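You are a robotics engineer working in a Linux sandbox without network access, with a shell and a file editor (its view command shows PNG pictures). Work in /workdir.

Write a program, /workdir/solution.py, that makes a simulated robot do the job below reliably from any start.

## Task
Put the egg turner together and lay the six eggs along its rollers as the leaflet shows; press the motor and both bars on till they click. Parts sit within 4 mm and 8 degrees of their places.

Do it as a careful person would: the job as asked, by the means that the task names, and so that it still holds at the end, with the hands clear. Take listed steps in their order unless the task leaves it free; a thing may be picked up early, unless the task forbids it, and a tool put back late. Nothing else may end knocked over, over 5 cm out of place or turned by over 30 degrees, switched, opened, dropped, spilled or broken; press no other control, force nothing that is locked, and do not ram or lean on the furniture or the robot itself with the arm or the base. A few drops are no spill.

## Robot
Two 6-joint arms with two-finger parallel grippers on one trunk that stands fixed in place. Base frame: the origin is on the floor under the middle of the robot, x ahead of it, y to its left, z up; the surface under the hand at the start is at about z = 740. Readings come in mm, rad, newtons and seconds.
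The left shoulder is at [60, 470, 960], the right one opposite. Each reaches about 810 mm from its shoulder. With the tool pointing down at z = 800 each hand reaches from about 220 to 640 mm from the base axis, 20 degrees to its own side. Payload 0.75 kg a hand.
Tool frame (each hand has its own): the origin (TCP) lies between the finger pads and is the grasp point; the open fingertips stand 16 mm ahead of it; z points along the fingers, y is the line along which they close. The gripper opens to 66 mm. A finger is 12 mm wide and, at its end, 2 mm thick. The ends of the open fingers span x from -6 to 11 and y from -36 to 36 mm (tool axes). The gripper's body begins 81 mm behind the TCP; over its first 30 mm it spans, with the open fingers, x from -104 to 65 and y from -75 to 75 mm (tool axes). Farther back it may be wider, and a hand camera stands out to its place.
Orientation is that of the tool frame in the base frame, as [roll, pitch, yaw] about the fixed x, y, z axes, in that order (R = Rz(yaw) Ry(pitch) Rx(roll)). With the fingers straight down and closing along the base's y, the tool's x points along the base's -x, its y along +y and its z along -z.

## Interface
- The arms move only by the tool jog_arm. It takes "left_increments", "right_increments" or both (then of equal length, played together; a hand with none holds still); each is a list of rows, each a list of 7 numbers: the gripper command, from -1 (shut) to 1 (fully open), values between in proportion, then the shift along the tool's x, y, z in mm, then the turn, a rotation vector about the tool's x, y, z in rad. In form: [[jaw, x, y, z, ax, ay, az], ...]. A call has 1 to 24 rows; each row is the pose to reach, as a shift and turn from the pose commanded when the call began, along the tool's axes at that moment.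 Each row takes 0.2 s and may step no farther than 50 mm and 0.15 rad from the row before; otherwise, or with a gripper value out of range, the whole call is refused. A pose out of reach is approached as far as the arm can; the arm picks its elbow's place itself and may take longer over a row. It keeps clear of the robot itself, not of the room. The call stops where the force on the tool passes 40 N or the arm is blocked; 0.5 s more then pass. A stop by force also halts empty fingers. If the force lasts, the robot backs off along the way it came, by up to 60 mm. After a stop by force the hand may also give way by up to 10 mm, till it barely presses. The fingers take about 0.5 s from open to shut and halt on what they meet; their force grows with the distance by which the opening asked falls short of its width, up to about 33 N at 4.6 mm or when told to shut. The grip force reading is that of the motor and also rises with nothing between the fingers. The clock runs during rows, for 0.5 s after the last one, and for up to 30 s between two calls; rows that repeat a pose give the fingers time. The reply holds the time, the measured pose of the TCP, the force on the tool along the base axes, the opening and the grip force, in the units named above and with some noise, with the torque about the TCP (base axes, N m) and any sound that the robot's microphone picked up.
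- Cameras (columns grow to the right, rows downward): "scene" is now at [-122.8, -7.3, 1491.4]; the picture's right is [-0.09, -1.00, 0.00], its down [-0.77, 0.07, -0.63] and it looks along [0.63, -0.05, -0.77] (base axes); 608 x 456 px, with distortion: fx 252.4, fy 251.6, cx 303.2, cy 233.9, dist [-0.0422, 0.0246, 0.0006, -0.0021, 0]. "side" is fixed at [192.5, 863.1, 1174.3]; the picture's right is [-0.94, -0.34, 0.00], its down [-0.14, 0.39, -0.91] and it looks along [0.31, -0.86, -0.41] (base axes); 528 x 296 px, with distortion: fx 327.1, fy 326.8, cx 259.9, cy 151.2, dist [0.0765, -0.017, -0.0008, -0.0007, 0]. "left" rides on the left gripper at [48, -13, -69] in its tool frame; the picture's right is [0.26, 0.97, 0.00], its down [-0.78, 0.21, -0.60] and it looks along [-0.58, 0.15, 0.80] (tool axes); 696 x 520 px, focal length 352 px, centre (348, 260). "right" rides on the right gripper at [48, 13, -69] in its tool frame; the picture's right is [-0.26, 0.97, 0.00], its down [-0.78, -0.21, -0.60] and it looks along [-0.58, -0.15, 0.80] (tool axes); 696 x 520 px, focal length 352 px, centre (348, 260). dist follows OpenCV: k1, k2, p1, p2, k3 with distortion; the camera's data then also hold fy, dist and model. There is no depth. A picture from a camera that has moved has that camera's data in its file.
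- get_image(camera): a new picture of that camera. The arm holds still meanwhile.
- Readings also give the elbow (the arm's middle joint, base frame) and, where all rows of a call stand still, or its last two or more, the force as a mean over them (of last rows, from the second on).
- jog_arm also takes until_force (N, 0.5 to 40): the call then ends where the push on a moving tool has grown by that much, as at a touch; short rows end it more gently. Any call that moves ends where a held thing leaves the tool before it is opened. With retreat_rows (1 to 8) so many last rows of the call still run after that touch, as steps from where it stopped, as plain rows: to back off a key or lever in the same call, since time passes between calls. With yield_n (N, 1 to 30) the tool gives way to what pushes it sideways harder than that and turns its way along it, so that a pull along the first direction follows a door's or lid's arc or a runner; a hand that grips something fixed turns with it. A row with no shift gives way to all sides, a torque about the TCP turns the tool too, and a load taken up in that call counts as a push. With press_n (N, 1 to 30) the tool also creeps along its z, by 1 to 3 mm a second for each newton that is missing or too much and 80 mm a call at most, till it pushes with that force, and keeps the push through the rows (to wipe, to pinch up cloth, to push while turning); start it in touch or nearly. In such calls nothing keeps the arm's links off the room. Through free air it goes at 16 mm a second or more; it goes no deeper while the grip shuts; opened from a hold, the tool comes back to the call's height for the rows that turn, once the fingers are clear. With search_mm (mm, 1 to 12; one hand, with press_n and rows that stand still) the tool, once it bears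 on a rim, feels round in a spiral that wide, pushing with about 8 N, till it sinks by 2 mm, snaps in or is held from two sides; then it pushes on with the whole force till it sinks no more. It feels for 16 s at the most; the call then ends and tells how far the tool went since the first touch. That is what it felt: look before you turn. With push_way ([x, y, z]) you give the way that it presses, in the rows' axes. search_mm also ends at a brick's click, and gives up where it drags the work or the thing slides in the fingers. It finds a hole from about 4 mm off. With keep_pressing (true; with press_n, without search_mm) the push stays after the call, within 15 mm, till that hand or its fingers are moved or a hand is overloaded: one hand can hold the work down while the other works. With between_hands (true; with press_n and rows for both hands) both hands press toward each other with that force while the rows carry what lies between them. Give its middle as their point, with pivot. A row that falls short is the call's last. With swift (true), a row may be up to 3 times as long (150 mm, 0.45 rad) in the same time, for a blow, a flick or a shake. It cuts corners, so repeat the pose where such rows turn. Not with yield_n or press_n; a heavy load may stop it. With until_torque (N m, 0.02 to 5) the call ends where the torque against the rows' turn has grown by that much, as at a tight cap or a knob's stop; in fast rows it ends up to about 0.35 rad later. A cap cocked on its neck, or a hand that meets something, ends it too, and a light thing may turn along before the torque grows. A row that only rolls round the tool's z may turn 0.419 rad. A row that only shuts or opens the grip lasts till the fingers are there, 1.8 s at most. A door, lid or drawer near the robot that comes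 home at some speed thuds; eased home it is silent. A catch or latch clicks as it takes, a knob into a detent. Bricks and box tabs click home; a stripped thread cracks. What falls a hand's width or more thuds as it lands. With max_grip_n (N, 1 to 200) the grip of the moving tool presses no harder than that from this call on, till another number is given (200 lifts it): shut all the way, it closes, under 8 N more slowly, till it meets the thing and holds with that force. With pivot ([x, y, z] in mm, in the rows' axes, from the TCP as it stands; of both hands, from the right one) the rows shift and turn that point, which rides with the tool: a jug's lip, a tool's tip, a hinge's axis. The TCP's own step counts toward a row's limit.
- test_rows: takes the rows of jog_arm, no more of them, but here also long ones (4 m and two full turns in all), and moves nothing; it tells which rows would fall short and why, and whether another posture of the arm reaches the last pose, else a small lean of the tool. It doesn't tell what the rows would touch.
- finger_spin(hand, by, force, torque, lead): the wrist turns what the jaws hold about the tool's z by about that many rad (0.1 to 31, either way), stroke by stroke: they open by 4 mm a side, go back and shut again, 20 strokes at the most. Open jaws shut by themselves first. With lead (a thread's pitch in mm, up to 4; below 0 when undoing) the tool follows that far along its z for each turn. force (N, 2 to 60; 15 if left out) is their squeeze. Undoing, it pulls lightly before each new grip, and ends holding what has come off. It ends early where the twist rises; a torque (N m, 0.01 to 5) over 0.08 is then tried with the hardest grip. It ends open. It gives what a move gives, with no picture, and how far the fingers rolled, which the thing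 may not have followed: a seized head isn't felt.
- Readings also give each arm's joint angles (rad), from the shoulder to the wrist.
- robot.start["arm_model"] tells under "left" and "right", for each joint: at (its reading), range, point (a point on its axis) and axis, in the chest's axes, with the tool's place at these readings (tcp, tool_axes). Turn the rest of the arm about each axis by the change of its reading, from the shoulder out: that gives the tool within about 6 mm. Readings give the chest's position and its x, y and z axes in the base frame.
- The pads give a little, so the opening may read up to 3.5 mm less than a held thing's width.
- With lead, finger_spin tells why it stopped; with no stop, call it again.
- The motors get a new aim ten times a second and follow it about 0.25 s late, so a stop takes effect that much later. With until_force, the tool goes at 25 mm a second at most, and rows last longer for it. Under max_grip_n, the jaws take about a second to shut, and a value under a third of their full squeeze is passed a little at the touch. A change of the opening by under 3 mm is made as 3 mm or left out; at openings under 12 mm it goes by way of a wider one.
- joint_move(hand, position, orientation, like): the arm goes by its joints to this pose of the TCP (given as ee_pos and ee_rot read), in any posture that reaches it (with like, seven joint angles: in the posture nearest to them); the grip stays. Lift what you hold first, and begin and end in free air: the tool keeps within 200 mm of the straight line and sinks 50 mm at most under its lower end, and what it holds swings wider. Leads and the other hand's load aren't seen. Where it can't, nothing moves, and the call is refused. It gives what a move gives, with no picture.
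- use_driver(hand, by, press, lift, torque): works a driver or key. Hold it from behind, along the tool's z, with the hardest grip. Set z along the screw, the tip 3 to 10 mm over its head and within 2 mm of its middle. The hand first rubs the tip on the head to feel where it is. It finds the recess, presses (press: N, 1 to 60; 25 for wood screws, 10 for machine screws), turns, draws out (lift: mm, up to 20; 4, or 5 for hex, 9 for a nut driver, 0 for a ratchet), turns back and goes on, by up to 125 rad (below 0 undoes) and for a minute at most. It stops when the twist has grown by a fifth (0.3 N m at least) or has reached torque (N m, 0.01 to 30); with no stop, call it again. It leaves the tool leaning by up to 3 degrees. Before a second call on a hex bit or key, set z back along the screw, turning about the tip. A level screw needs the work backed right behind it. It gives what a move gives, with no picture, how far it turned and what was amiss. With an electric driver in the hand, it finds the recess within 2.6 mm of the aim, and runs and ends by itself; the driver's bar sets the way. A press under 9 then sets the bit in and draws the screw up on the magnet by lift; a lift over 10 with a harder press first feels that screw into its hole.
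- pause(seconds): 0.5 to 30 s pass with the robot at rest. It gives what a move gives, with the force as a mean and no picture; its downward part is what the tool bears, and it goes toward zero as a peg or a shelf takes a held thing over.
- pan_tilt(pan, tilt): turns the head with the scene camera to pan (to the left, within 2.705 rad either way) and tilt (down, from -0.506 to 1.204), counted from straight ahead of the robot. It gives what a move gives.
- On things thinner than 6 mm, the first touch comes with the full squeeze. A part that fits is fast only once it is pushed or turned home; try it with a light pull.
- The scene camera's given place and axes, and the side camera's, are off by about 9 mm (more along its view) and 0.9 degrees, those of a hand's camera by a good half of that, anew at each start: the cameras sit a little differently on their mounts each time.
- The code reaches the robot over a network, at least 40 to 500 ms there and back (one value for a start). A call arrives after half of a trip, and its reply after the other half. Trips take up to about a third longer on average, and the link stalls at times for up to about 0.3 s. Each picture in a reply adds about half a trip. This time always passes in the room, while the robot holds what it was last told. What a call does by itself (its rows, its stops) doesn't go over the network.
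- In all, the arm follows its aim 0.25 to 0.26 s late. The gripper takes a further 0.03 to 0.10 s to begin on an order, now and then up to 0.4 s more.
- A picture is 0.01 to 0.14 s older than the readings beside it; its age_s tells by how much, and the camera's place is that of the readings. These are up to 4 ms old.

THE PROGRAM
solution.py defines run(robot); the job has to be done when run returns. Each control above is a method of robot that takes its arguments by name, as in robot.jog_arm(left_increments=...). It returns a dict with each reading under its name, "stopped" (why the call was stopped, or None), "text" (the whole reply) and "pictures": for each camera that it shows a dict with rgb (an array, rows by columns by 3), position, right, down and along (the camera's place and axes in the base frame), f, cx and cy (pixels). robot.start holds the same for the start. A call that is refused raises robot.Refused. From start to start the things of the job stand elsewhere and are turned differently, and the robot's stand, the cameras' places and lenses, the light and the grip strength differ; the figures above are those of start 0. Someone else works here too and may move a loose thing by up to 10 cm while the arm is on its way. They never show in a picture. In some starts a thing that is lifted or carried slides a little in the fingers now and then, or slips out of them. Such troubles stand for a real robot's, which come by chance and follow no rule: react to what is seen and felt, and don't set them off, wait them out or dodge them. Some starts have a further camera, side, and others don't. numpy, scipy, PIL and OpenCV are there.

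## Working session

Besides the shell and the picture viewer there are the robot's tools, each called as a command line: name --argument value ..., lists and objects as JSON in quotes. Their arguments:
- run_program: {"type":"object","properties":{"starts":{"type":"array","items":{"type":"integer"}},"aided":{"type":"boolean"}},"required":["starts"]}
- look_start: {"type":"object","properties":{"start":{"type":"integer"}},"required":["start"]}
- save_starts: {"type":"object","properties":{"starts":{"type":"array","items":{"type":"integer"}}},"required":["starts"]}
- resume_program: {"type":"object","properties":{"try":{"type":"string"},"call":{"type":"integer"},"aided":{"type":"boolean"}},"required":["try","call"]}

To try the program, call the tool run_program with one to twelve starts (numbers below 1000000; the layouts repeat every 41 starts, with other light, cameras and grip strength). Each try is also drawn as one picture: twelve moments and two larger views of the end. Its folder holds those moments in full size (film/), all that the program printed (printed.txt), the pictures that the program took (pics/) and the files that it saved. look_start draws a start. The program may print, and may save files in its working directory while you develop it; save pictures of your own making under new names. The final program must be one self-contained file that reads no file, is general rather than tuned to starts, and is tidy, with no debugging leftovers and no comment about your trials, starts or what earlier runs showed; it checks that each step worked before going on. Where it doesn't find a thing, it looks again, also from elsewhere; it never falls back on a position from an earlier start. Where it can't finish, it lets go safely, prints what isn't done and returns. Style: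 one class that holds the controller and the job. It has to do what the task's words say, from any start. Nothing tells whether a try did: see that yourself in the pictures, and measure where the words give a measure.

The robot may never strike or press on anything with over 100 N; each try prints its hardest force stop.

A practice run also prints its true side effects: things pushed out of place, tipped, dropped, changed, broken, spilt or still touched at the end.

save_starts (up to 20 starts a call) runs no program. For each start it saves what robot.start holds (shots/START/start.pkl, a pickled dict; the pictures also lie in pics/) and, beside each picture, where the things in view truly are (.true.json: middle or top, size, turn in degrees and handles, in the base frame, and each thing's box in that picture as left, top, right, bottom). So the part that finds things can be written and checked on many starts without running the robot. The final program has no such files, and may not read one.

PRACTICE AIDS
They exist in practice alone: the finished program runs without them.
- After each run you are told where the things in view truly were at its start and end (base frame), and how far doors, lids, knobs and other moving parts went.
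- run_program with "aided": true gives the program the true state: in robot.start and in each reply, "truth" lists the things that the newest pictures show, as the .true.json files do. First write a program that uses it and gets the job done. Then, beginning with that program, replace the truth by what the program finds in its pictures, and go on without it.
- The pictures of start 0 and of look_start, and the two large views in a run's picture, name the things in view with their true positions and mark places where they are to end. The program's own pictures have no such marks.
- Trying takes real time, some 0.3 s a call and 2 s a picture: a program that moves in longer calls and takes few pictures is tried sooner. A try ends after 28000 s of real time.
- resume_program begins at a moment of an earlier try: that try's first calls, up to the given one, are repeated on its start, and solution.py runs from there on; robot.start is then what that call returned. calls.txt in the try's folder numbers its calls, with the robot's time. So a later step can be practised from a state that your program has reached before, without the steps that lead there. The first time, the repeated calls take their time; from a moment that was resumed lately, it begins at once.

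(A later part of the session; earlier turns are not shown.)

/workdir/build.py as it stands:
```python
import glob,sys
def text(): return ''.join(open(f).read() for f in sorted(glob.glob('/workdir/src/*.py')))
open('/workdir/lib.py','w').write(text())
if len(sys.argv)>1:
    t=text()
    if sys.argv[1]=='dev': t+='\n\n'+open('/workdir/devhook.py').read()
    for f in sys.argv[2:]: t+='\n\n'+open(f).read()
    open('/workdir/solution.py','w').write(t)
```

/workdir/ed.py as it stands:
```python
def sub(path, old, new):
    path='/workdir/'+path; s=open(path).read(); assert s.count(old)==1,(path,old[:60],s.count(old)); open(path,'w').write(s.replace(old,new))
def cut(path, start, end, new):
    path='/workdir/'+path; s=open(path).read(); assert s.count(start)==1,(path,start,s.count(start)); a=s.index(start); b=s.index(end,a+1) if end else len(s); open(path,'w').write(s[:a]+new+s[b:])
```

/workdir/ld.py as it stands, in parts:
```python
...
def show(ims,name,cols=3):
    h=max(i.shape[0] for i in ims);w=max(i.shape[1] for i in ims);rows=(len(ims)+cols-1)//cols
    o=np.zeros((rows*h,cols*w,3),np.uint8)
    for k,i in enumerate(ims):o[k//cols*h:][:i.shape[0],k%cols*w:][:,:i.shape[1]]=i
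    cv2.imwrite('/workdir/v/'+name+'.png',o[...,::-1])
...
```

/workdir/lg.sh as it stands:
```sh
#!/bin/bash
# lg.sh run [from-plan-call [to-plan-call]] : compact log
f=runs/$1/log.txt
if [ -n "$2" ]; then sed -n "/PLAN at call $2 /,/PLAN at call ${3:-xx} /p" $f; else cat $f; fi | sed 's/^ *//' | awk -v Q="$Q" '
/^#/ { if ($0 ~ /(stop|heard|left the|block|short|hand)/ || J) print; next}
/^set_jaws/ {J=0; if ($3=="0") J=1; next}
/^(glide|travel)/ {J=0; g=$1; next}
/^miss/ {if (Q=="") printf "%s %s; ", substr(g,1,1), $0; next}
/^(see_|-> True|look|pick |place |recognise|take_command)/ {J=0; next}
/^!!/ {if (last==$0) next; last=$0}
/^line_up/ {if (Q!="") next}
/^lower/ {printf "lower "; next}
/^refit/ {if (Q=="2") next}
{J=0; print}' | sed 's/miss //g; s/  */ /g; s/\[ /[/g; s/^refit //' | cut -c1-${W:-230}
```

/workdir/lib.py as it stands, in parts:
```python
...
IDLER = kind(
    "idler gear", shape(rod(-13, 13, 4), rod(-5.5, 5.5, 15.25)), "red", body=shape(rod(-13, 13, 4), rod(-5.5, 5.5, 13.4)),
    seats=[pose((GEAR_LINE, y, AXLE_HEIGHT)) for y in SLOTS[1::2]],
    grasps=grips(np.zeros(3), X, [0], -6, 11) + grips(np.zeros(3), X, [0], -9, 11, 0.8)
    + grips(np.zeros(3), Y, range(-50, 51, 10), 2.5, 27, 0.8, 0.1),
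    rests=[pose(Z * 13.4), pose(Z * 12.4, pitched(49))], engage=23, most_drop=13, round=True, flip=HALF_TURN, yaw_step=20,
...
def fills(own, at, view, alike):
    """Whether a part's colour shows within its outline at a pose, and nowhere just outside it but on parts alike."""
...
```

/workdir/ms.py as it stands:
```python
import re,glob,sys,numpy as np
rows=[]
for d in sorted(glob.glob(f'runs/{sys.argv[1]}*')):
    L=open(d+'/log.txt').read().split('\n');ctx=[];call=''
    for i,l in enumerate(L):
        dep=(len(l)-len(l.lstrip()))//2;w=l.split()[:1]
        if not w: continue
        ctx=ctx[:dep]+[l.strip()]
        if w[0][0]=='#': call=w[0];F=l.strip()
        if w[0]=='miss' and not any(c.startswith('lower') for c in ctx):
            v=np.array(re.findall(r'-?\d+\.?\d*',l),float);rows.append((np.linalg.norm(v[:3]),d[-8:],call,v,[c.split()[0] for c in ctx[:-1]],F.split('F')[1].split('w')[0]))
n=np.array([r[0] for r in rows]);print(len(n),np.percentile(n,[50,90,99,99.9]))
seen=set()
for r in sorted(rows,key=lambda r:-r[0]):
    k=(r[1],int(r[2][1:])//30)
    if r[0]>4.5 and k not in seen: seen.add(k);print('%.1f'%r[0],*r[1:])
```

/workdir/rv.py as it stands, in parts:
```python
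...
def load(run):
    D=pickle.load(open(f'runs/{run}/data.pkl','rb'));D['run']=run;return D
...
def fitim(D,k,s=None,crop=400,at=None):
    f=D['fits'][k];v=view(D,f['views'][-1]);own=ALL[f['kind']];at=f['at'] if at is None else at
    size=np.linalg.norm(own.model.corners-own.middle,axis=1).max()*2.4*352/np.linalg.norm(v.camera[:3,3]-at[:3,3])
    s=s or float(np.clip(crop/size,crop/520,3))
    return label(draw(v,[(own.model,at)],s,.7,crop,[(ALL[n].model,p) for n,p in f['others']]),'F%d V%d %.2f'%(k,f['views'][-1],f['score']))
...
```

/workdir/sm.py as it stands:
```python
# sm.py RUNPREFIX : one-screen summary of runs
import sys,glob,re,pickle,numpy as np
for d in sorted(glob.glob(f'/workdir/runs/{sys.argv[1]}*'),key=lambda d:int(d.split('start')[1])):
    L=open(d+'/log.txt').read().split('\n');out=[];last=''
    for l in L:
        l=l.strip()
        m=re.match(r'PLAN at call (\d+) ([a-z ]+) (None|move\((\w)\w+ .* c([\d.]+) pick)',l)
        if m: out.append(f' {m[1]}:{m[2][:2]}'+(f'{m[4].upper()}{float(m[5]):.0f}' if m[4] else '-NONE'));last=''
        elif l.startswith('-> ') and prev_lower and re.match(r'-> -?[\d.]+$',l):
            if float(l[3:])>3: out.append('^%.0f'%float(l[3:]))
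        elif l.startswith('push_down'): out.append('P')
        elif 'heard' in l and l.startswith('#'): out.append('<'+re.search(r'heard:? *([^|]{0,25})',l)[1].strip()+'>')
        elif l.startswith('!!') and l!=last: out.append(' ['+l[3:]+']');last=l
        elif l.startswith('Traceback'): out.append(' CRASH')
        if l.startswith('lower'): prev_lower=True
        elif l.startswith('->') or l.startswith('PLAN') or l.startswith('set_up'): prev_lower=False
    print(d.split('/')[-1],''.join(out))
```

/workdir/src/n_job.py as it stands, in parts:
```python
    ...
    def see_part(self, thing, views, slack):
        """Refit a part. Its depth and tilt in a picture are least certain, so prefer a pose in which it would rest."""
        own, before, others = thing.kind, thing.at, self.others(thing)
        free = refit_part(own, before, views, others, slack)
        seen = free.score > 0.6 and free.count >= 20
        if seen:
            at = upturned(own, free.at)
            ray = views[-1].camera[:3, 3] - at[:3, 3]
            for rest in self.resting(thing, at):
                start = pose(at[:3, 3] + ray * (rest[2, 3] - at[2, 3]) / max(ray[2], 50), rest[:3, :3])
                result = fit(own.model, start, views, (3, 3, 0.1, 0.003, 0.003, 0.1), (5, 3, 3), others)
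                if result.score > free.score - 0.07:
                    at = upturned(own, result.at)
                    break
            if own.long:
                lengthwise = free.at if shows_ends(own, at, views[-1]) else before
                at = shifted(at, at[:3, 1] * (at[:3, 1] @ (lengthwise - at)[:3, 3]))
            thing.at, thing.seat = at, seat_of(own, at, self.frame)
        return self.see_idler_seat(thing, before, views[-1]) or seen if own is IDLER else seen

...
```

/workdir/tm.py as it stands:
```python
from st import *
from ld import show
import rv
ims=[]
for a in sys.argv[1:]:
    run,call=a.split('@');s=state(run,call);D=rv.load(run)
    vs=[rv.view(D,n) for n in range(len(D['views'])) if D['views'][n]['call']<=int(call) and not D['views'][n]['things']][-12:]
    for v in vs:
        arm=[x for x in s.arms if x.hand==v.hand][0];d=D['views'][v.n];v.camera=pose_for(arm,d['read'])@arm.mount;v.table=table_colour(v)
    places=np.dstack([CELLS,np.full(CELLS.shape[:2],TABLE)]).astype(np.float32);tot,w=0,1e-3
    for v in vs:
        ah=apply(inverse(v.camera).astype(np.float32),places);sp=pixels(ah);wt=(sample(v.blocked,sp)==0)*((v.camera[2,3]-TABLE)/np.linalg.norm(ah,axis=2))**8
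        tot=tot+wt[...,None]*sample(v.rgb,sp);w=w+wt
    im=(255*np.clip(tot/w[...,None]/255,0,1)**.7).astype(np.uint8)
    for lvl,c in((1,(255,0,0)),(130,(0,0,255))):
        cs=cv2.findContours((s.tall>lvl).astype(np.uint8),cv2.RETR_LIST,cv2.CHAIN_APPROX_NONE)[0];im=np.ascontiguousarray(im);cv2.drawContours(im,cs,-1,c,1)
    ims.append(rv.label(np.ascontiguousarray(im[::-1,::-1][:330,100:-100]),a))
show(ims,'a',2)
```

```bash
cd /workdir && f(){ Q=1 W=150 ./lg.sh $1 $2 $3 | grep -v '^->' | sed '/^survey/,$d' ; echo; }; f 033_start9 125 203;  f 033_start9 746 797;  f 033_start3 611 659; f 033_start21 350 433; f 033_start4 247 325;  f 033_start4 325 380; f 033_start4 480 566; f 033_start3 189 292 | tail -12
```

```text
PLAN at call 125 idler gear move(left idler gear[598.3 75.3 754.8] [474.7 18. 768. ] g11 c4.2 pick1.5 o41 place1.9 l9.3) seat2 0.3s
F13 idler gear V34 s0.71 n99 [0.9 -0.8 -3.7] [-1.2 -2. -0.2]
F14 idler gear V34 s0.71 n99 [0.9 -0.8 -3.7] [-1.2 -2. -0.2]
SEEN True idler gear[597.7 75.7 753.9] x [-0.85, 0.52, -0.1] seat None TRUE [596, 78, 753] yaw -122 tilt 0
F15 idler gear V35 s0.58 n198 [0.2 0. -0.5] [-0.2 -0.3 0.2]
SEEN False idler gear[597.7 75.7 753.9] x [-0.85, 0.52, -0.1] seat None TRUE [596, 78, 753] yaw -122 tilt 0
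!! the idler gear is not where it was
!! STEP Lost the idler gear is not where it was 

PLAN at call 746 egg move(right egg[318.6 -129.6 759.6] [340.3 -251. 759.8] g44 c9.7 pick2.5 o59 place0.0 l1.0) seatNone 4.6s
F155 frame V158 s0.78 n138 [1.2 0. 0. ] [-0. 0. -0.1]
F156 egg V158 s0.60 n28 [4.9 4.2 0.3] [0. 0. -2.4]
F157 egg V158 s0.60 n28 [4.9 4.2 0.3] [0. 0. -2.4]
SEEN False egg[318.6 -129.6 759.6] x [0.81, -0.58, 0.0] seat None TRUE [357, -36, 786] yaw -90 tilt 11 pitch 0
!! the egg is not where it was
!! STEP Lost the egg is not where it was 

PLAN at call 611 narrow bar move(left narrow bar[286.8 192.4 744.1] [365.1 -85.9 776.5] g13 c1.3 pick0.4 o28 place0.8 l0.5) seat0 0.1s
F118 narrow bar V130 s0.97 n321 [-0.9 0.6 1.7] [0.2 -0.8 0.4]
F119 narrow bar V130 s0.97 n321 [-0.9 0.6 1.7] [0.2 -0.8 0.4]
SEEN True narrow bar[286.1 193. 740. ] x [-1.0, 0.09, -0.0] seat None 
F120 narrow bar V131 s0.25 n222 [-0.1 -0.6 0. ] [-0. -0.2 0.4]
SEEN False narrow bar[286.1 193. 740. ] x [-1.0, 0.09, -0.0] seat None 
!! the narrow bar is not where it was
!! STEP Lost the narrow bar is not where it was 

PLAN at call 350 wide bar move(left wide bar[250.6 -28. 740.8] [478.5 1.3 784.3] g67 c2.4 pick0.4 o42 place0.6 l0.5) seat0 0.1s
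F74 wide bar V70 s0.99 n266 [0.3 -0.6 0.9] [-0.3 0.1 0.1]
F75 wide bar V70 s0.99 n266 [0.3 -0.6 0.9] [-0.3 0.1 0.1]
SEEN True wide bar[250.9 -28.6 740. ] x [-0.99, 0.15, 0.0] seat None TRUE [247, -29, 747] yaw -99 tilt 0
F76 wide bar V71 s0.09 n212 [-2. 0.8 0.3] [-0.1 -0. -0.1]
SEEN False wide bar[250.9 -28.6 740. ] x [-0.99, 0.15, 0.0] seat None TRUE [232, 6, 747] yaw -99 tilt 0
!! the wide bar is not where it was
!! STEP Lost the wide bar is not where it was 

PLAN at call 247 roller move(left roller[443.3 372. 759.4] [449.2 -113.7 768. ] g8 c3.7 pick0.2 o40 place2.9 l0.5) seat1 0.4s
F42 roller V55 s0.40 n296 [1.6 -7.2 6.9] [2.7 0.3 -0.2]
F43 roller V55 s0.40 n296 [1.6 -7.2 6.9] [2.7 0.3 -0.2]
SEEN False roller[443.3 372. 759.4] x [-0.09, 1.0, -0.0] seat None TRUE [447, 424, 758] yaw -2 tilt 53
!! the roller is not where it was
!! STEP Lost the roller is not where it was 

PLAN at call 325 roller move(left roller[442.4 151.2 767.2] [449.2 -114. 768. ] g8 c3.8 pick0.2 o40 place3.0 l0.5) seat1 0.4s
F48 narrow bar V80 s1.00 n181 [-1.1 -0.3 -1.5] [0.1 -0.4 -0.3]
SEEN True narrow bar[311.6 198. 740. ] x [1.0, 0.01, 0.0] seat None 
F49 roller V80 s0.84 n189 [0.5 -0. 1.8] [0. -0.9 0.1]
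SEEN True roller[442.9 199. 768.1] x [1.0, 0.01, -0.0] seat None TRUE [443, 199, 768] yaw -90 tilt 8
F50 roller V80 s0.89 n264 [0.7 0.1 2.3] [-0. -0.9 0.3]
F51 roller V80 s0.89 n264 [0.7 0.1 2.3] [-0. -0.9 0.3]
SEEN True roller[442.9 151.2 768.3] x [1.0, 0.0, -0.0] seat None TRUE [443, 151, 768] yaw -90 tilt 8
F52 roller V81 s0.85 n561 [-0. -0.2 1. ] [-0. 0.1 -0. ]
SEEN True roller[442.8 150.9 768.2] x [1.0, 0.0, -0.01] seat None TRUE [443, 151, 768] yaw -90 tilt 8
lower -> -1.40
#337 jog_arm l 1 F [-1.3 1.3 2.4] w 26.4 33.1 
#339 jog_arm l 9 F [-0.1 -0.2 0.8] w 0.0 25.9 stopped in row 7 (left hand): the held thing left the tool; the commanded pose is now the measured one 
!! the roller slipped out of the fingers
!! STEP Lost the roller slipped out of the fingers 

PLAN at call 480 motor move(right motor[400.1 -278.8 741.3] [559.4 -198.1 748. ] g30 c0.6 pick0.1 o56 place0.5 l0.5) seat0 0.1s
F85 frame V112 s0.67 n268 [0.7 0.5 0. ] [-0. -0. 0.1]
F86 motor V112 s0.92 n290 [1.1 0.3 -0.1] [-0.1 -1.2 0.3]
F87 motor V112 s0.92 n290 [1.1 0.3 -0.1] [-0.1 -1.2 0.3]
SEEN True motor[401. -278.5 741.8] x [-1.0, 0.07, -0.04] seat None TRUE [410, -279, 762] yaw 86 tilt 2
F88 motor V113 s0.90 n568 [-0.2 0. -0.3] [0.1 0.6 -0.1]
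SEEN True motor[400.7 -278.4 742.1] x [-1.0, 0.07, -0.03] seat None TRUE [410, -279, 762] yaw 86 tilt 2
lower -> -0.39
#491 jog_arm r 1 F [1.7 0.5 7.9] w 43.1 33.4 
#492 jog_arm r 11 F [1.1 0.5 0. ] w 0.0 24.3 stopped in row 8 (right hand): the held thing left the tool; the commanded pose is now the measured one 
!! the motor slipped out of the fingers
!! STEP Lost the motor slipped out of the fingers 

#206 jog_arm l 1 F [-6. 2.9 2.3] w 10.0 29.8 
F33 idler gear V47 s0.89 n55 [0.1 -0.6 -0.5] [0. 0. 0.2]
F34 idler gear V48 s0.85 n55 [-0. -0. 0.3] [-0. 0. 0.2]
lower -> 0.28
F35 idler gear V49 s0.54 n90 [-0.8 0.5 0.9] [0. 4.3 -0.6]
SEEN False idler gear[394. -20.1 761.4] x [1.0, 0.0, 0.0] seat None TRUE [391, -39, 761] yaw 90 tilt 83
F36 idler gear V49 s0.58 n81 [-3.3 -1.9 1.6] [-0. 6.2 11.4]
F37 idler gear V49 s0.58 n81 [-3.3 -1.9 1.6] [-0. 6.2 11.4]
SEEN False idler gear[394. -20.1 761.4] x [1.0, 0.0, 0.0] seat None TRUE [391, -39, 761] yaw 90 tilt 83
!! the idler gear did not stay where it was put
!! STEP Lost the idler gear did not stay where it was put 
```

```bash
cd /workdir && python rv.py 033_start9 F13 F15 && cp v/a.png v/b.png && python - <<'EOF'
from rv import *
import glob
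ims=[]
sc=[]
for run in sorted(glob.glob('runs/033*')):
    D=load(run[5:])
    for k,f in enumerate(D['fits']):
        d=D['views'][f['views'][-1]]
        if f['kind']=='idler gear' and not d['held']:
            T=[t for t in d['truth'] if 'idler' in t['name']];e=min([np.linalg.norm((f['at'][:3,3]-t['centre'])[:2]) for t in T],default=99)
            if f['score']<.72 and e<12 and len(ims)<12 and (not sc or sc[-1]!=(run,f['views'][-1])): ims.append(fitim(D,k,crop=300));sc.append((run,f['views'][-1]))
print(sc);show(ims,'a',4)
EOF
```

```text
[('runs/033_start3', 23), ('runs/033_start3', 29), ('runs/033_start3', 79), ('runs/033_start3', 106), ('runs/033_start33', 34), ('runs/033_start33', 35), ('runs/033_start4', 56), ('runs/033_start9', 34), ('runs/033_start9', 35), ('runs/033_start9', 60), ('runs/033_start9', 61), ('runs/033_start9', 64)]
```

View /workdir/v/a.png

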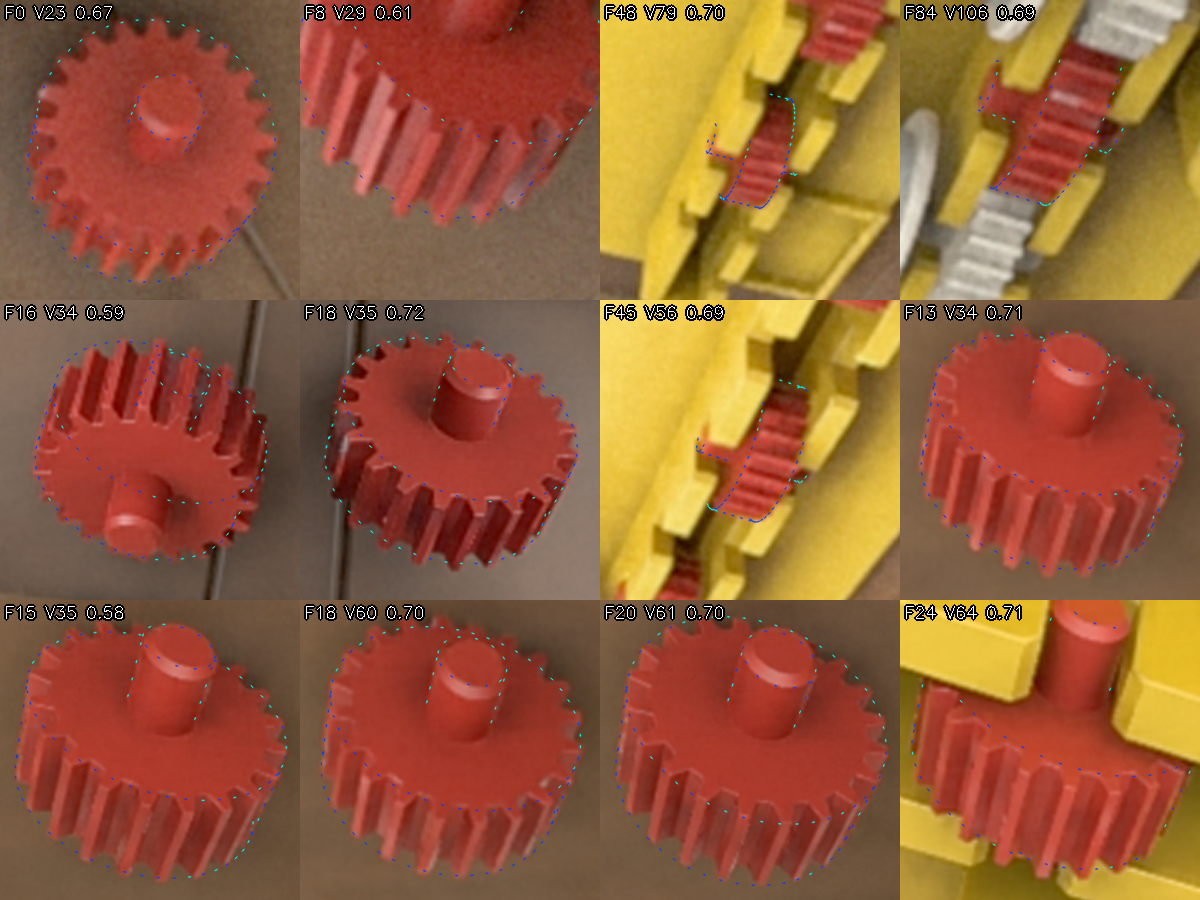

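```bash
cd /workdir && python - <<'EOF'
from ed import *
sub('src/n_job.py',"seen = free.score > 0.6 and free.count >= 20","seen = free.count >= 20 and (free.score > 0.6 or own is IDLER and fills(own, free.at, views[-1], ()))")
EOF
python build.py dev
python sv.py '033_start10'
```

```text
033_start10 V13 ['egg 4/6 []'] 13s
033_start10 V99 ['egg 3/6 []', 'thermometer 0/1 []'] 5s
033_start10 V112 ['egg 5/6 []'] 3s
```

run_program --starts '[0,2,11,13,14,15,19,29]' --aided true

```text
start 0: the program ran to its end; ended at 2027 s after 889 calls; force stops 0; side effects: none; picture: runs/034_start0/film.png
truly, at the start (base frame, mm): egg roller middle [443.0, 347.0, 768.0], turned -90.0 degrees; egg roller middle [443.0, 299.0, 768.0], turned -90.0 degrees; egg roller middle [443.0, 251.0, 768.0], turned -90.0 degrees; egg roller middle [443.0, 203.0, 768.0], turned -90.0 degrees; idler gear middle [647.0, 330.0, 753.0], turned 36.0 degrees; idler gear middle [549.0, 427.0, 753.0], turned 37.0 degrees; idler gear middle [603.0, 415.0, 753.0], turned -67.0 degrees; dial thermometer middle [387.0, -300.0, 758.0], turned 163.0 degrees; pullet egg middle [469.0, -204.0, 768.0], turned -90.0 degrees; pullet egg middle [634.0, -286.0, 760.0], turned 170.0 degrees; pullet egg middle [527.0, -336.0, 767.0], turned 108.0 degrees; pullet egg middle [689.0, -367.0, 760.0], turned 3.0 degrees; pullet egg middle [670.0, -171.0, 759.0], turned 152.0 degrees; pullet egg middle [533.0, -462.0, 760.0], turned -1.0 degrees; turner motor middle [337.0, -447.0, 761.0], turned 148.0 degrees; wide gear bar middle [306.0, 0.0, 747.0], turned -92.0 degrees
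truly, at the end (base frame, mm): egg roller middle [449.0, 42.0, 768.0], turned -90.0 degrees; egg roller middle [449.0, -14.0, 768.0], turned -90.0 degrees; egg roller middle [447.0, 98.0, 768.0], turned -90.0 degrees; egg roller middle [449.0, -70.0, 768.0], turned -90.0 degrees; idler gear middle [524.0, 70.0, 768.0], turned -90.0 degrees; idler gear middle [524.0, -42.0, 768.0], turned 90.0 degrees; idler gear middle [525.0, 14.0, 768.0], turned -90.0 degrees; dial thermometer middle [561.0, 74.0, 769.0], turned 141.0 degrees; pullet egg middle [408.0, 70.0, 786.0], turned -90.0 degrees; pullet egg middle [472.0, -42.0, 786.0], turned -90.0 degrees; pullet egg middle [473.0, 14.0, 786.0], turned -90.0 degrees; pullet egg middle [407.0, 14.0, 786.0], turned -90.0 degrees; pullet egg middle [407.0, -42.0, 786.0], turned -76.0 degrees; pullet egg middle [471.0, 70.0, 786.0], turned -90.0 degrees; turner motor middle [547.0, -98.0, 769.0], turned -90.0 degrees; wide gear bar middle [524.0, 0.0, 792.0], turned -90.0 degrees
Trouble: the idler gear cannot be set down as it is held
Trouble: the thermometer is not where it was
Trouble: the left arm was stopped
Done.
calls 889 views 168 t 2026.6 cpu 107 MB 348

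start 2: the program ran to its end; ended at 1722 s after 807 calls; force stops 0; side effects: none; picture: runs/034_start2/film.png
truly, at the start (base frame, mm): egg roller middle [488.0, 473.0, 758.0], turned 62.0 degrees; egg roller middle [443.0, 298.0, 768.0], turned -90.0 degrees; egg roller middle [443.0, 251.0, 768.0], turned -90.0 degrees; egg roller middle [443.0, 202.0, 768.0], turned -90.0 degrees; idler gear middle [580.0, 412.0, 752.0], turned 75.0 degrees; idler gear middle [624.0, 87.0, 753.0], turned -116.0 degrees; idler gear middle [622.0, 167.0, 753.0], turned -127.0 degrees; dial thermometer middle [485.0, -336.0, 766.0], turned 165.0 degrees; pullet egg middle [652.0, -112.0, 760.0], turned 155.0 degrees; pullet egg middle [482.0, -483.0, 760.0], turned 156.0 degrees; pullet egg middle [375.0, -399.0, 760.0], turned 82.0 degrees; pullet egg middle [694.0, -351.0, 760.0], turned 76.0 degrees; pullet egg middle [497.0, -207.0, 767.0], turned -140.0 degrees; pullet egg middle [463.0, -402.0, 760.0], turned 98.0 degrees; turner motor middle [332.0, -231.0, 761.0], turned 42.0 degrees; wide gear bar middle [294.0, 11.0, 747.0], turned -91.0 degrees
truly, at the end (base frame, mm): egg roller middle [448.0, -14.0, 768.0], turned -90.0 degrees; egg roller middle [447.0, 42.0, 768.0], turned -90.0 degrees; egg roller middle [448.0, 98.0, 768.0], turned -90.0 degrees; egg roller middle [448.0, -70.0, 768.0], turned -90.0 degrees; idler gear middle [523.0, 14.0, 768.0], turned 91.0 degrees; idler gear middle [525.0, -42.0, 768.0], turned 90.0 degrees; idler gear middle [522.0, 70.0, 768.0], turned -90.0 degrees; dial thermometer middle [561.0, 74.0, 769.0], turned -157.0 degrees; pullet egg middle [472.0, -42.0, 787.0], turned -90.0 degrees;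 pullet egg middle [471.0, 14.0, 786.0], turned -90.0 degrees; pullet egg middle [474.0, 71.0, 787.0], turned -90.0 degrees; pullet egg middle [407.0, -42.0, 786.0], turned -90.0 degrees; pullet egg middle [408.0, 70.0, 787.0], turned -90.0 degrees; pullet egg middle [406.0, 14.0, 786.0], turned -90.0 degrees; turner motor middle [547.0, -98.0, 769.0], turned -90.0 degrees; wide gear bar middle [524.0, 0.0, 792.0], turned -90.0 degrees
Done.
calls 807 views 151 t 1721.9 cpu 97 MB 344

start 11: the program ran to its end; ended at 2574 s after 1118 calls; force stops 1, the hardest at 40 N; side effects: none; picture: runs/034_start11/film.png
truly, at the start (base frame, mm): egg roller middle [580.0, 437.0, 758.0], turned 121.0 degrees; egg roller middle [443.0, 299.0, 768.0], turned -90.0 degrees; egg roller middle [443.0, 251.0, 768.0], turned -90.0 degrees; egg roller middle [443.0, 203.0, 768.0], turned -90.0 degrees; idler gear middle [632.0, 51.0, 753.0], turned -87.0 degrees; idler gear middle [706.0, 278.0, 753.0], turned 101.0 degrees; idler gear middle [624.0, 198.0, 753.0], turned -117.0 degrees; dial thermometer middle [441.0, -356.0, 766.0], turned 179.0 degrees; pullet egg middle [628.0, -104.0, 760.0], turned -5.0 degrees; pullet egg middle [638.0, -322.0, 760.0], turned 100.0 degrees; pullet egg middle [404.0, -185.0, 760.0], turned -12.0 degrees; pullet egg middle [448.0, -433.0, 760.0], turned -4.0 degrees; pullet egg middle [533.0, -458.0, 760.0], turned -80.0 degrees; pullet egg middle [658.0, -257.0, 759.0], turned 14.0 degrees; turner motor middle [302.0, -194.0, 761.0], turned -79.0 degrees; wide gear bar middle [288.0, 13.0, 747.0], turned -91.0 degrees
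truly, at the end (base frame, mm): egg roller middle [447.0, 98.0, 768.0], turned -90.0 degrees; egg roller middle [449.0, -13.0, 768.0], turned -90.0 degrees; egg roller middle [449.0, 42.0, 768.0], turned -90.0 degrees; egg roller middle [447.0, -70.0, 768.0], turned -90.0 degrees; idler gear middle [523.0, 70.0, 768.0], turned -90.0 degrees; idler gear middle [523.0, -42.0, 768.0], turned -90.0 degrees; idler gear middle [523.0, 14.0, 768.0], turned -90.0 degrees; dial thermometer middle [561.0, 74.0, 769.0], turned 5.0 degrees; pullet egg middle [473.0, 70.0, 786.0], turned -90.0 degrees; pullet egg middle [407.0, -42.0, 786.0], turned -90.0 degrees; pullet egg middle [407.0, 70.0, 786.0], turned -90.0 degrees; pullet egg middle [474.0, 15.0, 787.0], turned -90.0 degrees; pullet egg middle [408.0, 15.0, 786.0], turned -90.0 degrees; pullet egg middle [473.0, -42.0, 786.0], turned -90.0 degrees; turner motor middle [547.0, -98.0, 769.0], turned -90.0 degrees; wide gear bar middle [524.0, 0.0, 792.0], turned -90.0 degrees
Trouble: the left arm was stopped
Trouble: the left hand met something on its way
Trouble: the right arm was stopped
Trouble: no narrow bar is seen that can be reached
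Trouble: no narrow bar is seen that can be reached
Done.
calls 1118 views 255 t 2573.8 cpu 143 MB 362

start 13: the program ran to its end; ended at 1090 s after 428 calls; force stops 0; side effects: none; picture: runs/034_start13/film.png
truly, at the start (base frame, mm): egg roller middle [443.0, 247.0, 768.0], turned -90.0 degrees; egg roller middle [443.0, 198.0, 768.0], turned -90.0 degrees; egg roller middle [534.0, 349.0, 758.0], turned -82.0 degrees; egg roller middle [443.0, 102.0, 768.0], turned -90.0 degrees; idler gear middle [399.0, 296.0, 753.0], turned -97.0 degrees; idler gear middle [640.0, 119.0, 753.0], turned 64.0 degrees; idler gear middle [376.0, 150.0, 761.0], turned -168.0 degrees; dial thermometer middle [406.0, -438.0, 758.0], turned 88.0 degrees; pullet egg middle [648.0, -168.0, 760.0], turned 120.0 degrees; pullet egg middle [305.0, -306.0, 760.0], turned -174.0 degrees; pullet egg middle [410.0, -280.0, 759.0], turned 86.0 degrees; pullet egg middle [647.0, -294.0, 759.0], turned -167.0 degrees; pullet egg middle [661.0, -248.0, 759.0], turned -3.0 degrees; pullet egg middle [502.0, -340.0, 768.0], turned -170.0 degrees; turner motor middle [424.0, -517.0, 761.0], turned -156.0 degrees; wide gear bar middle [293.0, -94.0, 747.0], turned -93.0 degrees
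truly, at the end (base frame, mm): egg roller middle [443.0, 247.0, 768.0], turned -90.0 degrees; egg roller middle [443.0, 198.0, 768.0], turned -90.0 degrees; egg roller middle [534.0, 349.0, 758.0], turned -82.0 degrees; egg roller middle [443.0, 102.0, 768.0], turned -90.0 degrees; idler gear middle [525.0, -30.0, 768.0], turned 90.0 degrees; idler gear middle [706.0, 45.0, 753.0], turned 151.0 degrees; idler gear middle [524.0, -86.0, 768.0], turned 90.0 degrees; dial thermometer middle [406.0, -438.0, 758.0], turned 88.0 degrees; pullet egg middle [648.0, -168.0, 760.0], turned 120.0 degrees; pullet egg middle [305.0, -306.0, 760.0], turned -174.0 degrees; pullet egg middle [410.0, -280.0, 759.0], turned 86.0 degrees; pullet egg middle [647.0, -294.0, 759.0], turned -167.0 degrees; pullet egg middle [661.0, -248.0, 759.0], turned -3.0 degrees; pullet egg middle [502.0, -340.0, 768.0], turned -170.0 degrees; turner motor middle [424.0, -517.0, 761.0], turned -156.0 degrees; wide gear bar middle [293.0, -94.0, 747.0], turned -93.0 degrees
Trouble: the idler gear is not where it was
Trouble: no idler gear is seen that can be reached
Trouble: no idler gear is seen that can be reached
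Trouble: no idler gear is seen that can be reached
Trouble: no idler gear is seen that can be reached
Trouble: no idler gear is seen that can be reached
Trouble: no idler gear is seen that can be reached
Not done: idler gear, roller, motor, wide bar, narrow bar, thermometer, egg
calls 428 views 119 t 1089.5 cpu 144 MB 353

start 14: the program ran to its end; ended at 1838 s after 848 calls; force stops 0; side effects: none; picture: runs/034_start14/film.png
truly, at the start (base frame, mm): egg roller middle [424.0, 483.0, 758.0], turned 136.0 degrees; egg roller middle [443.0, 299.0, 768.0], turned -90.0 degrees; egg roller middle [443.0, 251.0, 768.0], turned -90.0 degrees; egg roller middle [443.0, 203.0, 768.0], turned -90.0 degrees; idler gear middle [646.0, 241.0, 753.0], turned -164.0 degrees; idler gear middle [572.0, 379.0, 753.0], turned 85.0 degrees; idler gear middle [652.0, 366.0, 753.0], turned -126.0 degrees; dial thermometer middle [371.0, -403.0, 758.0], turned 14.0 degrees; pullet egg middle [662.0, -323.0, 759.0], turned 112.0 degrees; pullet egg middle [383.0, -449.0, 759.0], turned 87.0 degrees; pullet egg middle [485.0, -450.0, 760.0], turned 146.0 degrees; pullet egg middle [646.0, -95.0, 760.0], turned 35.0 degrees; pullet egg middle [645.0, -211.0, 760.0], turned 164.0 degrees; pullet egg middle [696.0, -379.0, 760.0], turned 17.0 degrees; turner motor middle [304.0, -184.0, 761.0], turned -46.0 degrees; wide gear bar middle [300.0, 9.0, 747.0], turned -97.0 degrees
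truly, at the end (base frame, mm): egg roller middle [447.0, -14.0, 768.0], turned 90.0 degrees; egg roller middle [448.0, 41.0, 768.0], turned -90.0 degrees; egg roller middle [448.0, 98.0, 768.0], turned -90.0 degrees; egg roller middle [449.0, -70.0, 768.0], turned -90.0 degrees; idler gear middle [525.0, 14.0, 768.0], turned 90.0 degrees; idler gear middle [523.0, -42.0, 768.0], turned -89.0 degrees; idler gear middle [523.0, 70.0, 768.0], turned 91.0 degrees; dial thermometer middle [561.0, 74.0, 769.0], turned -172.0 degrees; pullet egg middle [408.0, 14.0, 787.0], turned -90.0 degrees; pullet egg middle [473.0, 70.0, 786.0], turned -90.0 degrees; pullet egg middle [407.0, 70.0, 786.0], turned -90.0 degrees; pullet egg middle [407.0, -42.0, 787.0], turned -88.0 degrees; pullet egg middle [472.0, -42.0, 786.0], turned -90.0 degrees; pullet egg middle [473.0, 14.0, 787.0], turned -90.0 degrees; turner motor middle [547.0, -98.0, 769.0], turned -90.0 degrees; wide gear bar middle [524.0, 0.0, 792.0], turned -90.0 degrees
Trouble: the egg did not stay where it was put
Done.
calls 848 views 171 t 1837.5 cpu 100 MB 348

start 15: the program ran to its end; ended at 2245 s after 819 calls; force stops 0; side effects: none; picture: runs/034_start15/film.png
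truly, at the start (base frame, mm): egg roller middle [512.0, 326.0, 762.0], turned -22.0 degrees; egg roller middle [443.0, 198.0, 768.0], turned -90.0 degrees; egg roller middle [443.0, 151.0, 768.0], turned -90.0 degrees; egg roller middle [443.0, 102.0, 768.0], turned -90.0 degrees; idler gear middle [422.0, 324.0, 753.0], turned 95.0 degrees; idler gear middle [696.0, 221.0, 752.0], turned 17.0 degrees; idler gear middle [617.0, -112.0, 753.0], turned 93.0 degrees; dial thermometer middle [346.0, -472.0, 760.0], turned -176.0 degrees; pullet egg middle [462.0, -436.0, 767.0], turned 95.0 degrees; pullet egg middle [602.0, -354.0, 759.0], turned 135.0 degrees; pullet egg middle [391.0, -303.0, 759.0], turned 114.0 degrees; pullet egg middle [627.0, -207.0, 760.0], turned -88.0 degrees; pullet egg middle [366.0, -544.0, 760.0], turned 119.0 degrees; pullet egg middle [514.0, -529.0, 760.0], turned -112.0 degrees; turner motor middle [305.0, -326.0, 761.0], turned -5.0 degrees; wide gear bar middle [279.0, -102.0, 747.0], turned -87.0 degrees
truly, at the end (base frame, mm): egg roller middle [512.0, 326.0, 762.0], turned -22.0 degrees; egg roller middle [443.0, 198.0, 768.0], turned -90.0 degrees; egg roller middle [443.0, 151.0, 768.0], turned -90.0 degrees; egg roller middle [443.0, 102.0, 768.0], turned -90.0 degrees; idler gear middle [522.0, -30.0, 768.0], turned -90.0 degrees; idler gear middle [696.0, 221.0, 752.0], turned 17.0 degrees; idler gear middle [524.0, -86.0, 768.0], turned 91.0 degrees; dial thermometer middle [346.0, -472.0, 760.0], turned -176.0 degrees; pullet egg middle [462.0, -436.0, 767.0], turned 95.0 degrees; pullet egg middle [602.0, -354.0, 759.0], turned 135.0 degrees; pullet egg middle [391.0, -303.0, 759.0], turned 114.0 degrees; pullet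 egg middle [627.0, -207.0, 760.0], turned -88.0 degrees; pullet egg middle [366.0, -544.0, 760.0], turned 119.0 degrees; pullet egg middle [514.0, -529.0, 760.0], turned -112.0 degrees; turner motor middle [305.0, -326.0, 761.0], turned -5.0 degrees; wide gear bar middle [279.0, -102.0, 747.0], turned -87.0 degrees
Trouble: no idler gear is seen that can be reached
Trouble: no idler gear is seen that can be reached
Trouble: no idler gear is seen that can be reached
Trouble: no idler gear is seen that can be reached
Trouble: no idler gear is seen that can be reached
Trouble: no idler gear is seen that can be reached
Trouble: no idler gear is seen that can be reached
Not done: idler gear, roller, motor, wide bar, narrow bar, thermometer, egg
calls 819 views 272 t 2245.0 cpu 241 MB 366

start 19: the program ran to its end; ended at 1764 s after 773 calls; force stops 0; side effects: none; picture: runs/034_start19/film.png
truly, at the start (base frame, mm): egg roller middle [435.0, 376.0, 758.0], turned 114.0 degrees; egg roller middle [393.0, 248.0, 768.0], turned -90.0 degrees; egg roller middle [393.0, 201.0, 768.0], turned -90.0 degrees; egg roller middle [600.0, 42.0, 758.0], turned 166.0 degrees; idler gear middle [608.0, 187.0, 753.0], turned 89.0 degrees; idler gear middle [591.0, 257.0, 753.0], turned 127.0 degrees; idler gear middle [368.0, 145.0, 761.0], turned 61.0 degrees; dial thermometer middle [499.0, -488.0, 758.0], turned -117.0 degrees; pullet egg middle [361.0, -450.0, 760.0], turned -119.0 degrees; pullet egg middle [354.0, -377.0, 760.0], turned -177.0 degrees; pullet egg middle [358.0, -250.0, 759.0], turned 29.0 degrees; pullet egg middle [602.0, -230.0, 760.0], turned 74.0 degrees; pullet egg middle [467.0, -358.0, 769.0], turned -143.0 degrees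; pullet egg middle [572.0, -346.0, 760.0], turned 21.0 degrees; turner motor middle [301.0, -253.0, 761.0], turned -133.0 degrees; wide gear bar middle [257.0, -50.0, 747.0], turned -84.0 degrees
truly, at the end (base frame, mm): egg roller middle [399.0, -120.0, 768.0], turned -90.0 degrees; egg roller middle [398.0, -8.0, 768.0], turned -90.0 degrees; egg roller middle [396.0, -64.0, 768.0], turned -90.0 degrees; egg roller middle [398.0, 49.0, 768.0], turned -90.0 degrees; idler gear middle [473.0, 20.0, 768.0], turned 90.0 degrees; idler gear middle [473.0, -35.0, 768.0], turned -90.0 degrees; idler gear middle [475.0, -92.0, 768.0], turned -90.0 degrees; dial thermometer middle [511.0, 24.0, 769.0], turned -12.0 degrees; pullet egg middle [356.0, -36.0, 787.0], turned -90.0 degrees; pullet egg middle [423.0, -92.0, 786.0], turned -90.0 degrees; pullet egg middle [423.0, 20.0, 786.0], turned -89.0 degrees; pullet egg middle [357.0, -92.0, 786.0], turned -90.0 degrees; pullet egg middle [358.0, 20.0, 786.0], turned -90.0 degrees; pullet egg middle [422.0, -36.0, 787.0], turned -90.0 degrees; turner motor middle [497.0, -148.0, 769.0], turned -90.0 degrees; wide gear bar middle [474.0, -50.0, 792.0], turned -90.0 degrees
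Done.
calls 773 views 153 t 1763.7 cpu 91 MB 348

start 29: the program ran to its end; ended at 1133 s after 558 calls; force stops 6, the hardest at 41 N; side effects: none; picture: runs/034_start29/film.png
truly, at the start (base frame, mm): egg roller middle [471.0, 403.0, 758.0], turned 75.0 degrees; egg roller middle [443.0, 299.0, 768.0], turned -90.0 degrees; egg roller middle [443.0, 251.0, 768.0], turned -90.0 degrees; egg roller middle [443.0, 203.0, 768.0], turned -90.0 degrees; idler gear middle [630.0, 379.0, 753.0], turned 154.0 degrees; idler gear middle [627.0, 313.0, 753.0], turned 15.0 degrees; idler gear middle [332.0, 310.0, 753.0], turned -115.0 degrees; dial thermometer middle [314.0, -194.0, 758.0], turned -6.0 degrees; pullet egg middle [443.0, -269.0, 767.0], turned 68.0 degrees; pullet egg middle [629.0, -241.0, 760.0], turned -66.0 degrees; pullet egg middle [384.0, -437.0, 760.0], turned -75.0 degrees; pullet egg middle [634.0, -18.0, 760.0], turned 16.0 degrees; pullet egg middle [467.0, -401.0, 760.0], turned -7.0 degrees; pullet egg middle [648.0, -429.0, 760.0], turned 133.0 degrees; turner motor middle [390.0, -178.0, 761.0], turned 123.0 degrees; wide gear bar middle [307.0, 18.0, 747.0], turned -85.0 degrees
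truly, at the end (base frame, mm): egg roller middle [447.0, -15.0, 768.0], turned -90.0 degrees; egg roller middle [448.0, 41.0, 768.0], turned -90.0 degrees; egg roller middle [448.0, 98.0, 768.0], turned -90.0 degrees; egg roller middle [448.0, -70.0, 768.0], turned -90.0 degrees; idler gear middle [525.0, -42.0, 768.0], turned 90.0 degrees; idler gear middle [524.0, 14.0, 768.0], turned 90.0 degrees; idler gear middle [525.0, 70.0, 768.0], turned 91.0 degrees; dial thermometer middle [314.0, -194.0, 758.0], turned -6.0 degrees; pullet egg middle [443.0, -269.0, 767.0], turned 68.0 degrees; pullet egg middle [629.0, -241.0, 760.0], turned -66.0 degrees; pullet egg middle [384.0, -437.0, 760.0], turned -75.0 degrees; pullet egg middle [634.0, -18.0, 760.0], turned 16.0 degrees; pullet egg middle [467.0, -401.0, 760.0], turned -7.0 degrees; pullet egg middle [648.0, -429.0, 760.0], turned 133.0 degrees; turner motor middle [547.0, -99.0, 769.0], turned -90.0 degrees; wide gear bar middle [565.0, 14.0, 774.0], turned -115.0 degrees
Trouble: the left hand met something on its way
Trouble: the left hand met something on its way
Trouble: the left hand met something on its way
Trouble: the left hand met something on its way
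Trouble: the left hand met something on its way
Trouble: the left hand met something on its way
Trouble: the left hand met something on its way
Not done: wide bar, narrow bar, thermometer, egg
calls 558 views 105 t 1133.0 cpu 69 MB 359
```

```bash
cd /workdir && python sm.py 034 | sed 's/ \[STEP[^]]*\]//g' && python - <<'EOF'
import pickle,glob
for d in sorted(glob.glob('/workdir/runs/034*')):
    D=pickle.load(open(d+'/data.pkl','rb'));T=D['views'][-1]['truth']
    print(d[-10:],[(t['yaw'],t['tilt']) for t in T if 'pullet' in t['name']],[(t['yaw'],t['tilt']) for t in T if 'roller' in t['name']])
EOF
grep -c overview runs/034*/log.txt
```

```text
034_start0  62:idL6 [the idler gear cannot be set down as it is held] 96:idL6 126:idL2 153:idL2 195:roL2 225:roL1 253:roL1 283:roL0 319:moR1P<snap> 374:wiL3P^6<snap> 436:naL0P<snap> 492:thR37 [the thermometer is not where it was] 540:thR11 571:thL2 [the left arm was stopped] 591:thL2 626:egR9 658:egR4 694:egR3 729:egR2 762:egR2 794:egR5 847:egL1
034_start2  62:idL4 91:idL4 117:idL14 149:idR2 194:roL2 223:roL1 252:roL1 281:roL0 315:moR1P<snap> 371:wiR3^11^10P^4<snap> 440:naL0P<snap> 497:thR11 527:thL2 571:egR9 608:egR3 637:egR2 666:egR1 697:egR4 730:egR11 764:egR1
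034_start11  129:idL12 161:idL4 187:idL16 [the left arm was stopped] 195:idL16 [the left hand met something on its way] 197:idL16 228:idL6 263:roL2 290:roL1 320:roL1 347:roL0 382:moR2 [the right arm was stopped] 393:moR2P^3<snap> 448:wiR3^10P^4<snap> 511:na-NONE 611:na-NONE 711:naL0P<snap> 765:thR11 792:thL2 838:egR10^5 876:egL8 913:egR3 946:egL2 979:egR3 1012:egR1 1042:egR2 1071:egR1
034_start13  62:idL3 96:idL7 131:idR1 163:idL10 [the idler gear is not where it was] 212:id-NONE 256:id-NONE 298:id-NONE 340:id-NONE 384:id-NONE 426:id-NONE
034_start14  63:idL4 92:idL2 121:idL2 160:roL2 190:roL1 218:roL1 247:roL0 282:moR3P^3<snap> 337:wiL3^7^8^9P^3<snap> 409:naL0 438:naL0P<snap> 467:thR25 495:thL9 537:egR9 573:egR3 602:egR5 630:egR4 661:egR5 689:egR12 [the egg did not stay where it was put] 762:egR0 806:egL1
034_start15  125:idR4 152:idL3 188:id-NONE 292:id-NONE 397:id-NONE 502:id-NONE 607:id-NONE 712:id-NONE 817:id-NONE
034_start19  94:idR2 120:idL2 153:idL3 189:roL3 219:roL1 246:roL1 275:roL4 312:moR0P<snap> 368:wiR1^9^10P<snap> 435:naL8 465:naL0P<snap> 526:thR3 565:egR1 595:egR0 629:egR0 665:egR0 696:egR0 727:egR1
034_start29  120:idL4^10 164:idL2 195:idL1 235:roL2 263:roL1 291:roL1 319:roL0 354:moR1P<snap> 411:wiR3^4P^4 [the left hand met something on its way]P^4 [the left hand met something on its way]P^4 [the left hand met something on its way]P^4 [the left hand met something on its way]P^3 [the left hand met something on its way]P [the left hand met something on its way] [the left hand met something on its way]
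034_start0 [(-90.0, 34), (-90.0, 10), (-90.0, 11), (-90.0, 15), (-76.0, 80), (-90.0, 13)] [(-90.0, 44), (-90.0, 3), (-90.0, 21), (-90.0, 1)]
34_start11 [(-90.0, 12), (-90.0, 7), (-90.0, 10), (-90.0, 10), (-90.0, 13), (-90.0, 53)] [(-90.0, 6), (-90.0, 57), (-90.0, 1), (-90.0, 4)]
34_start13 [(120.0, 0), (-174.0, 0), (86.0, 14), (-167.0, 133), (-3.0, 90), (-170.0, 0)] [(-90.0, 8), (-90.0, 8), (-82.0, 0), (-90.0, 8)]
34_start14 [(-90.0, 2), (-90.0, 40), (-90.0, 10), (-88.0, 46), (-90.0, 33), (-90.0, 34)] [(90.0, 135), (-90.0, 11), (-90.0, 4), (-90.0, 0)]
34_start15 [(95.0, 14), (135.0, 68), (114.0, 154), (-88.0, 0), (119.0, 0), (-112.0, 0)] [(-22.0, 4), (-90.0, 8), (-90.0, 8), (-90.0, 8)]
34_start19 [(-90.0, 7), (-90.0, 11), (-89.0, 74), (-90.0, 8), (-90.0, 3), (-90.0, 11)] [(-90.0, 11), (-90.0, 11), (-90.0, 11), (-90.0, 17)]
034_start2 [(-90.0, 7), (-90.0, 11), (-90.0, 13), (-90.0, 12), (-90.0, 36), (-90.0, 9)] [(-90.0, 11), (-90.0, 11), (-90.0, 15), (-90.0, 11)]
34_start29 [(68.0, 14), (-66.0, 0), (-75.0, 0), (16.0, 0), (-7.0, 0), (133.0, 0)] [(-90.0, 11), (-90.0, 11), (-90.0, 11), (-90.0, 11)]
runs/034_start0/log.txt:2
runs/034_start11/log.txt:9
runs/034_start13/log.txt:7
runs/034_start14/log.txt:2
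runs/034_start15/log.txt:21
runs/034_start19/log.txt:2
runs/034_start2/log.txt:1
runs/034_start29/log.txt:3
```

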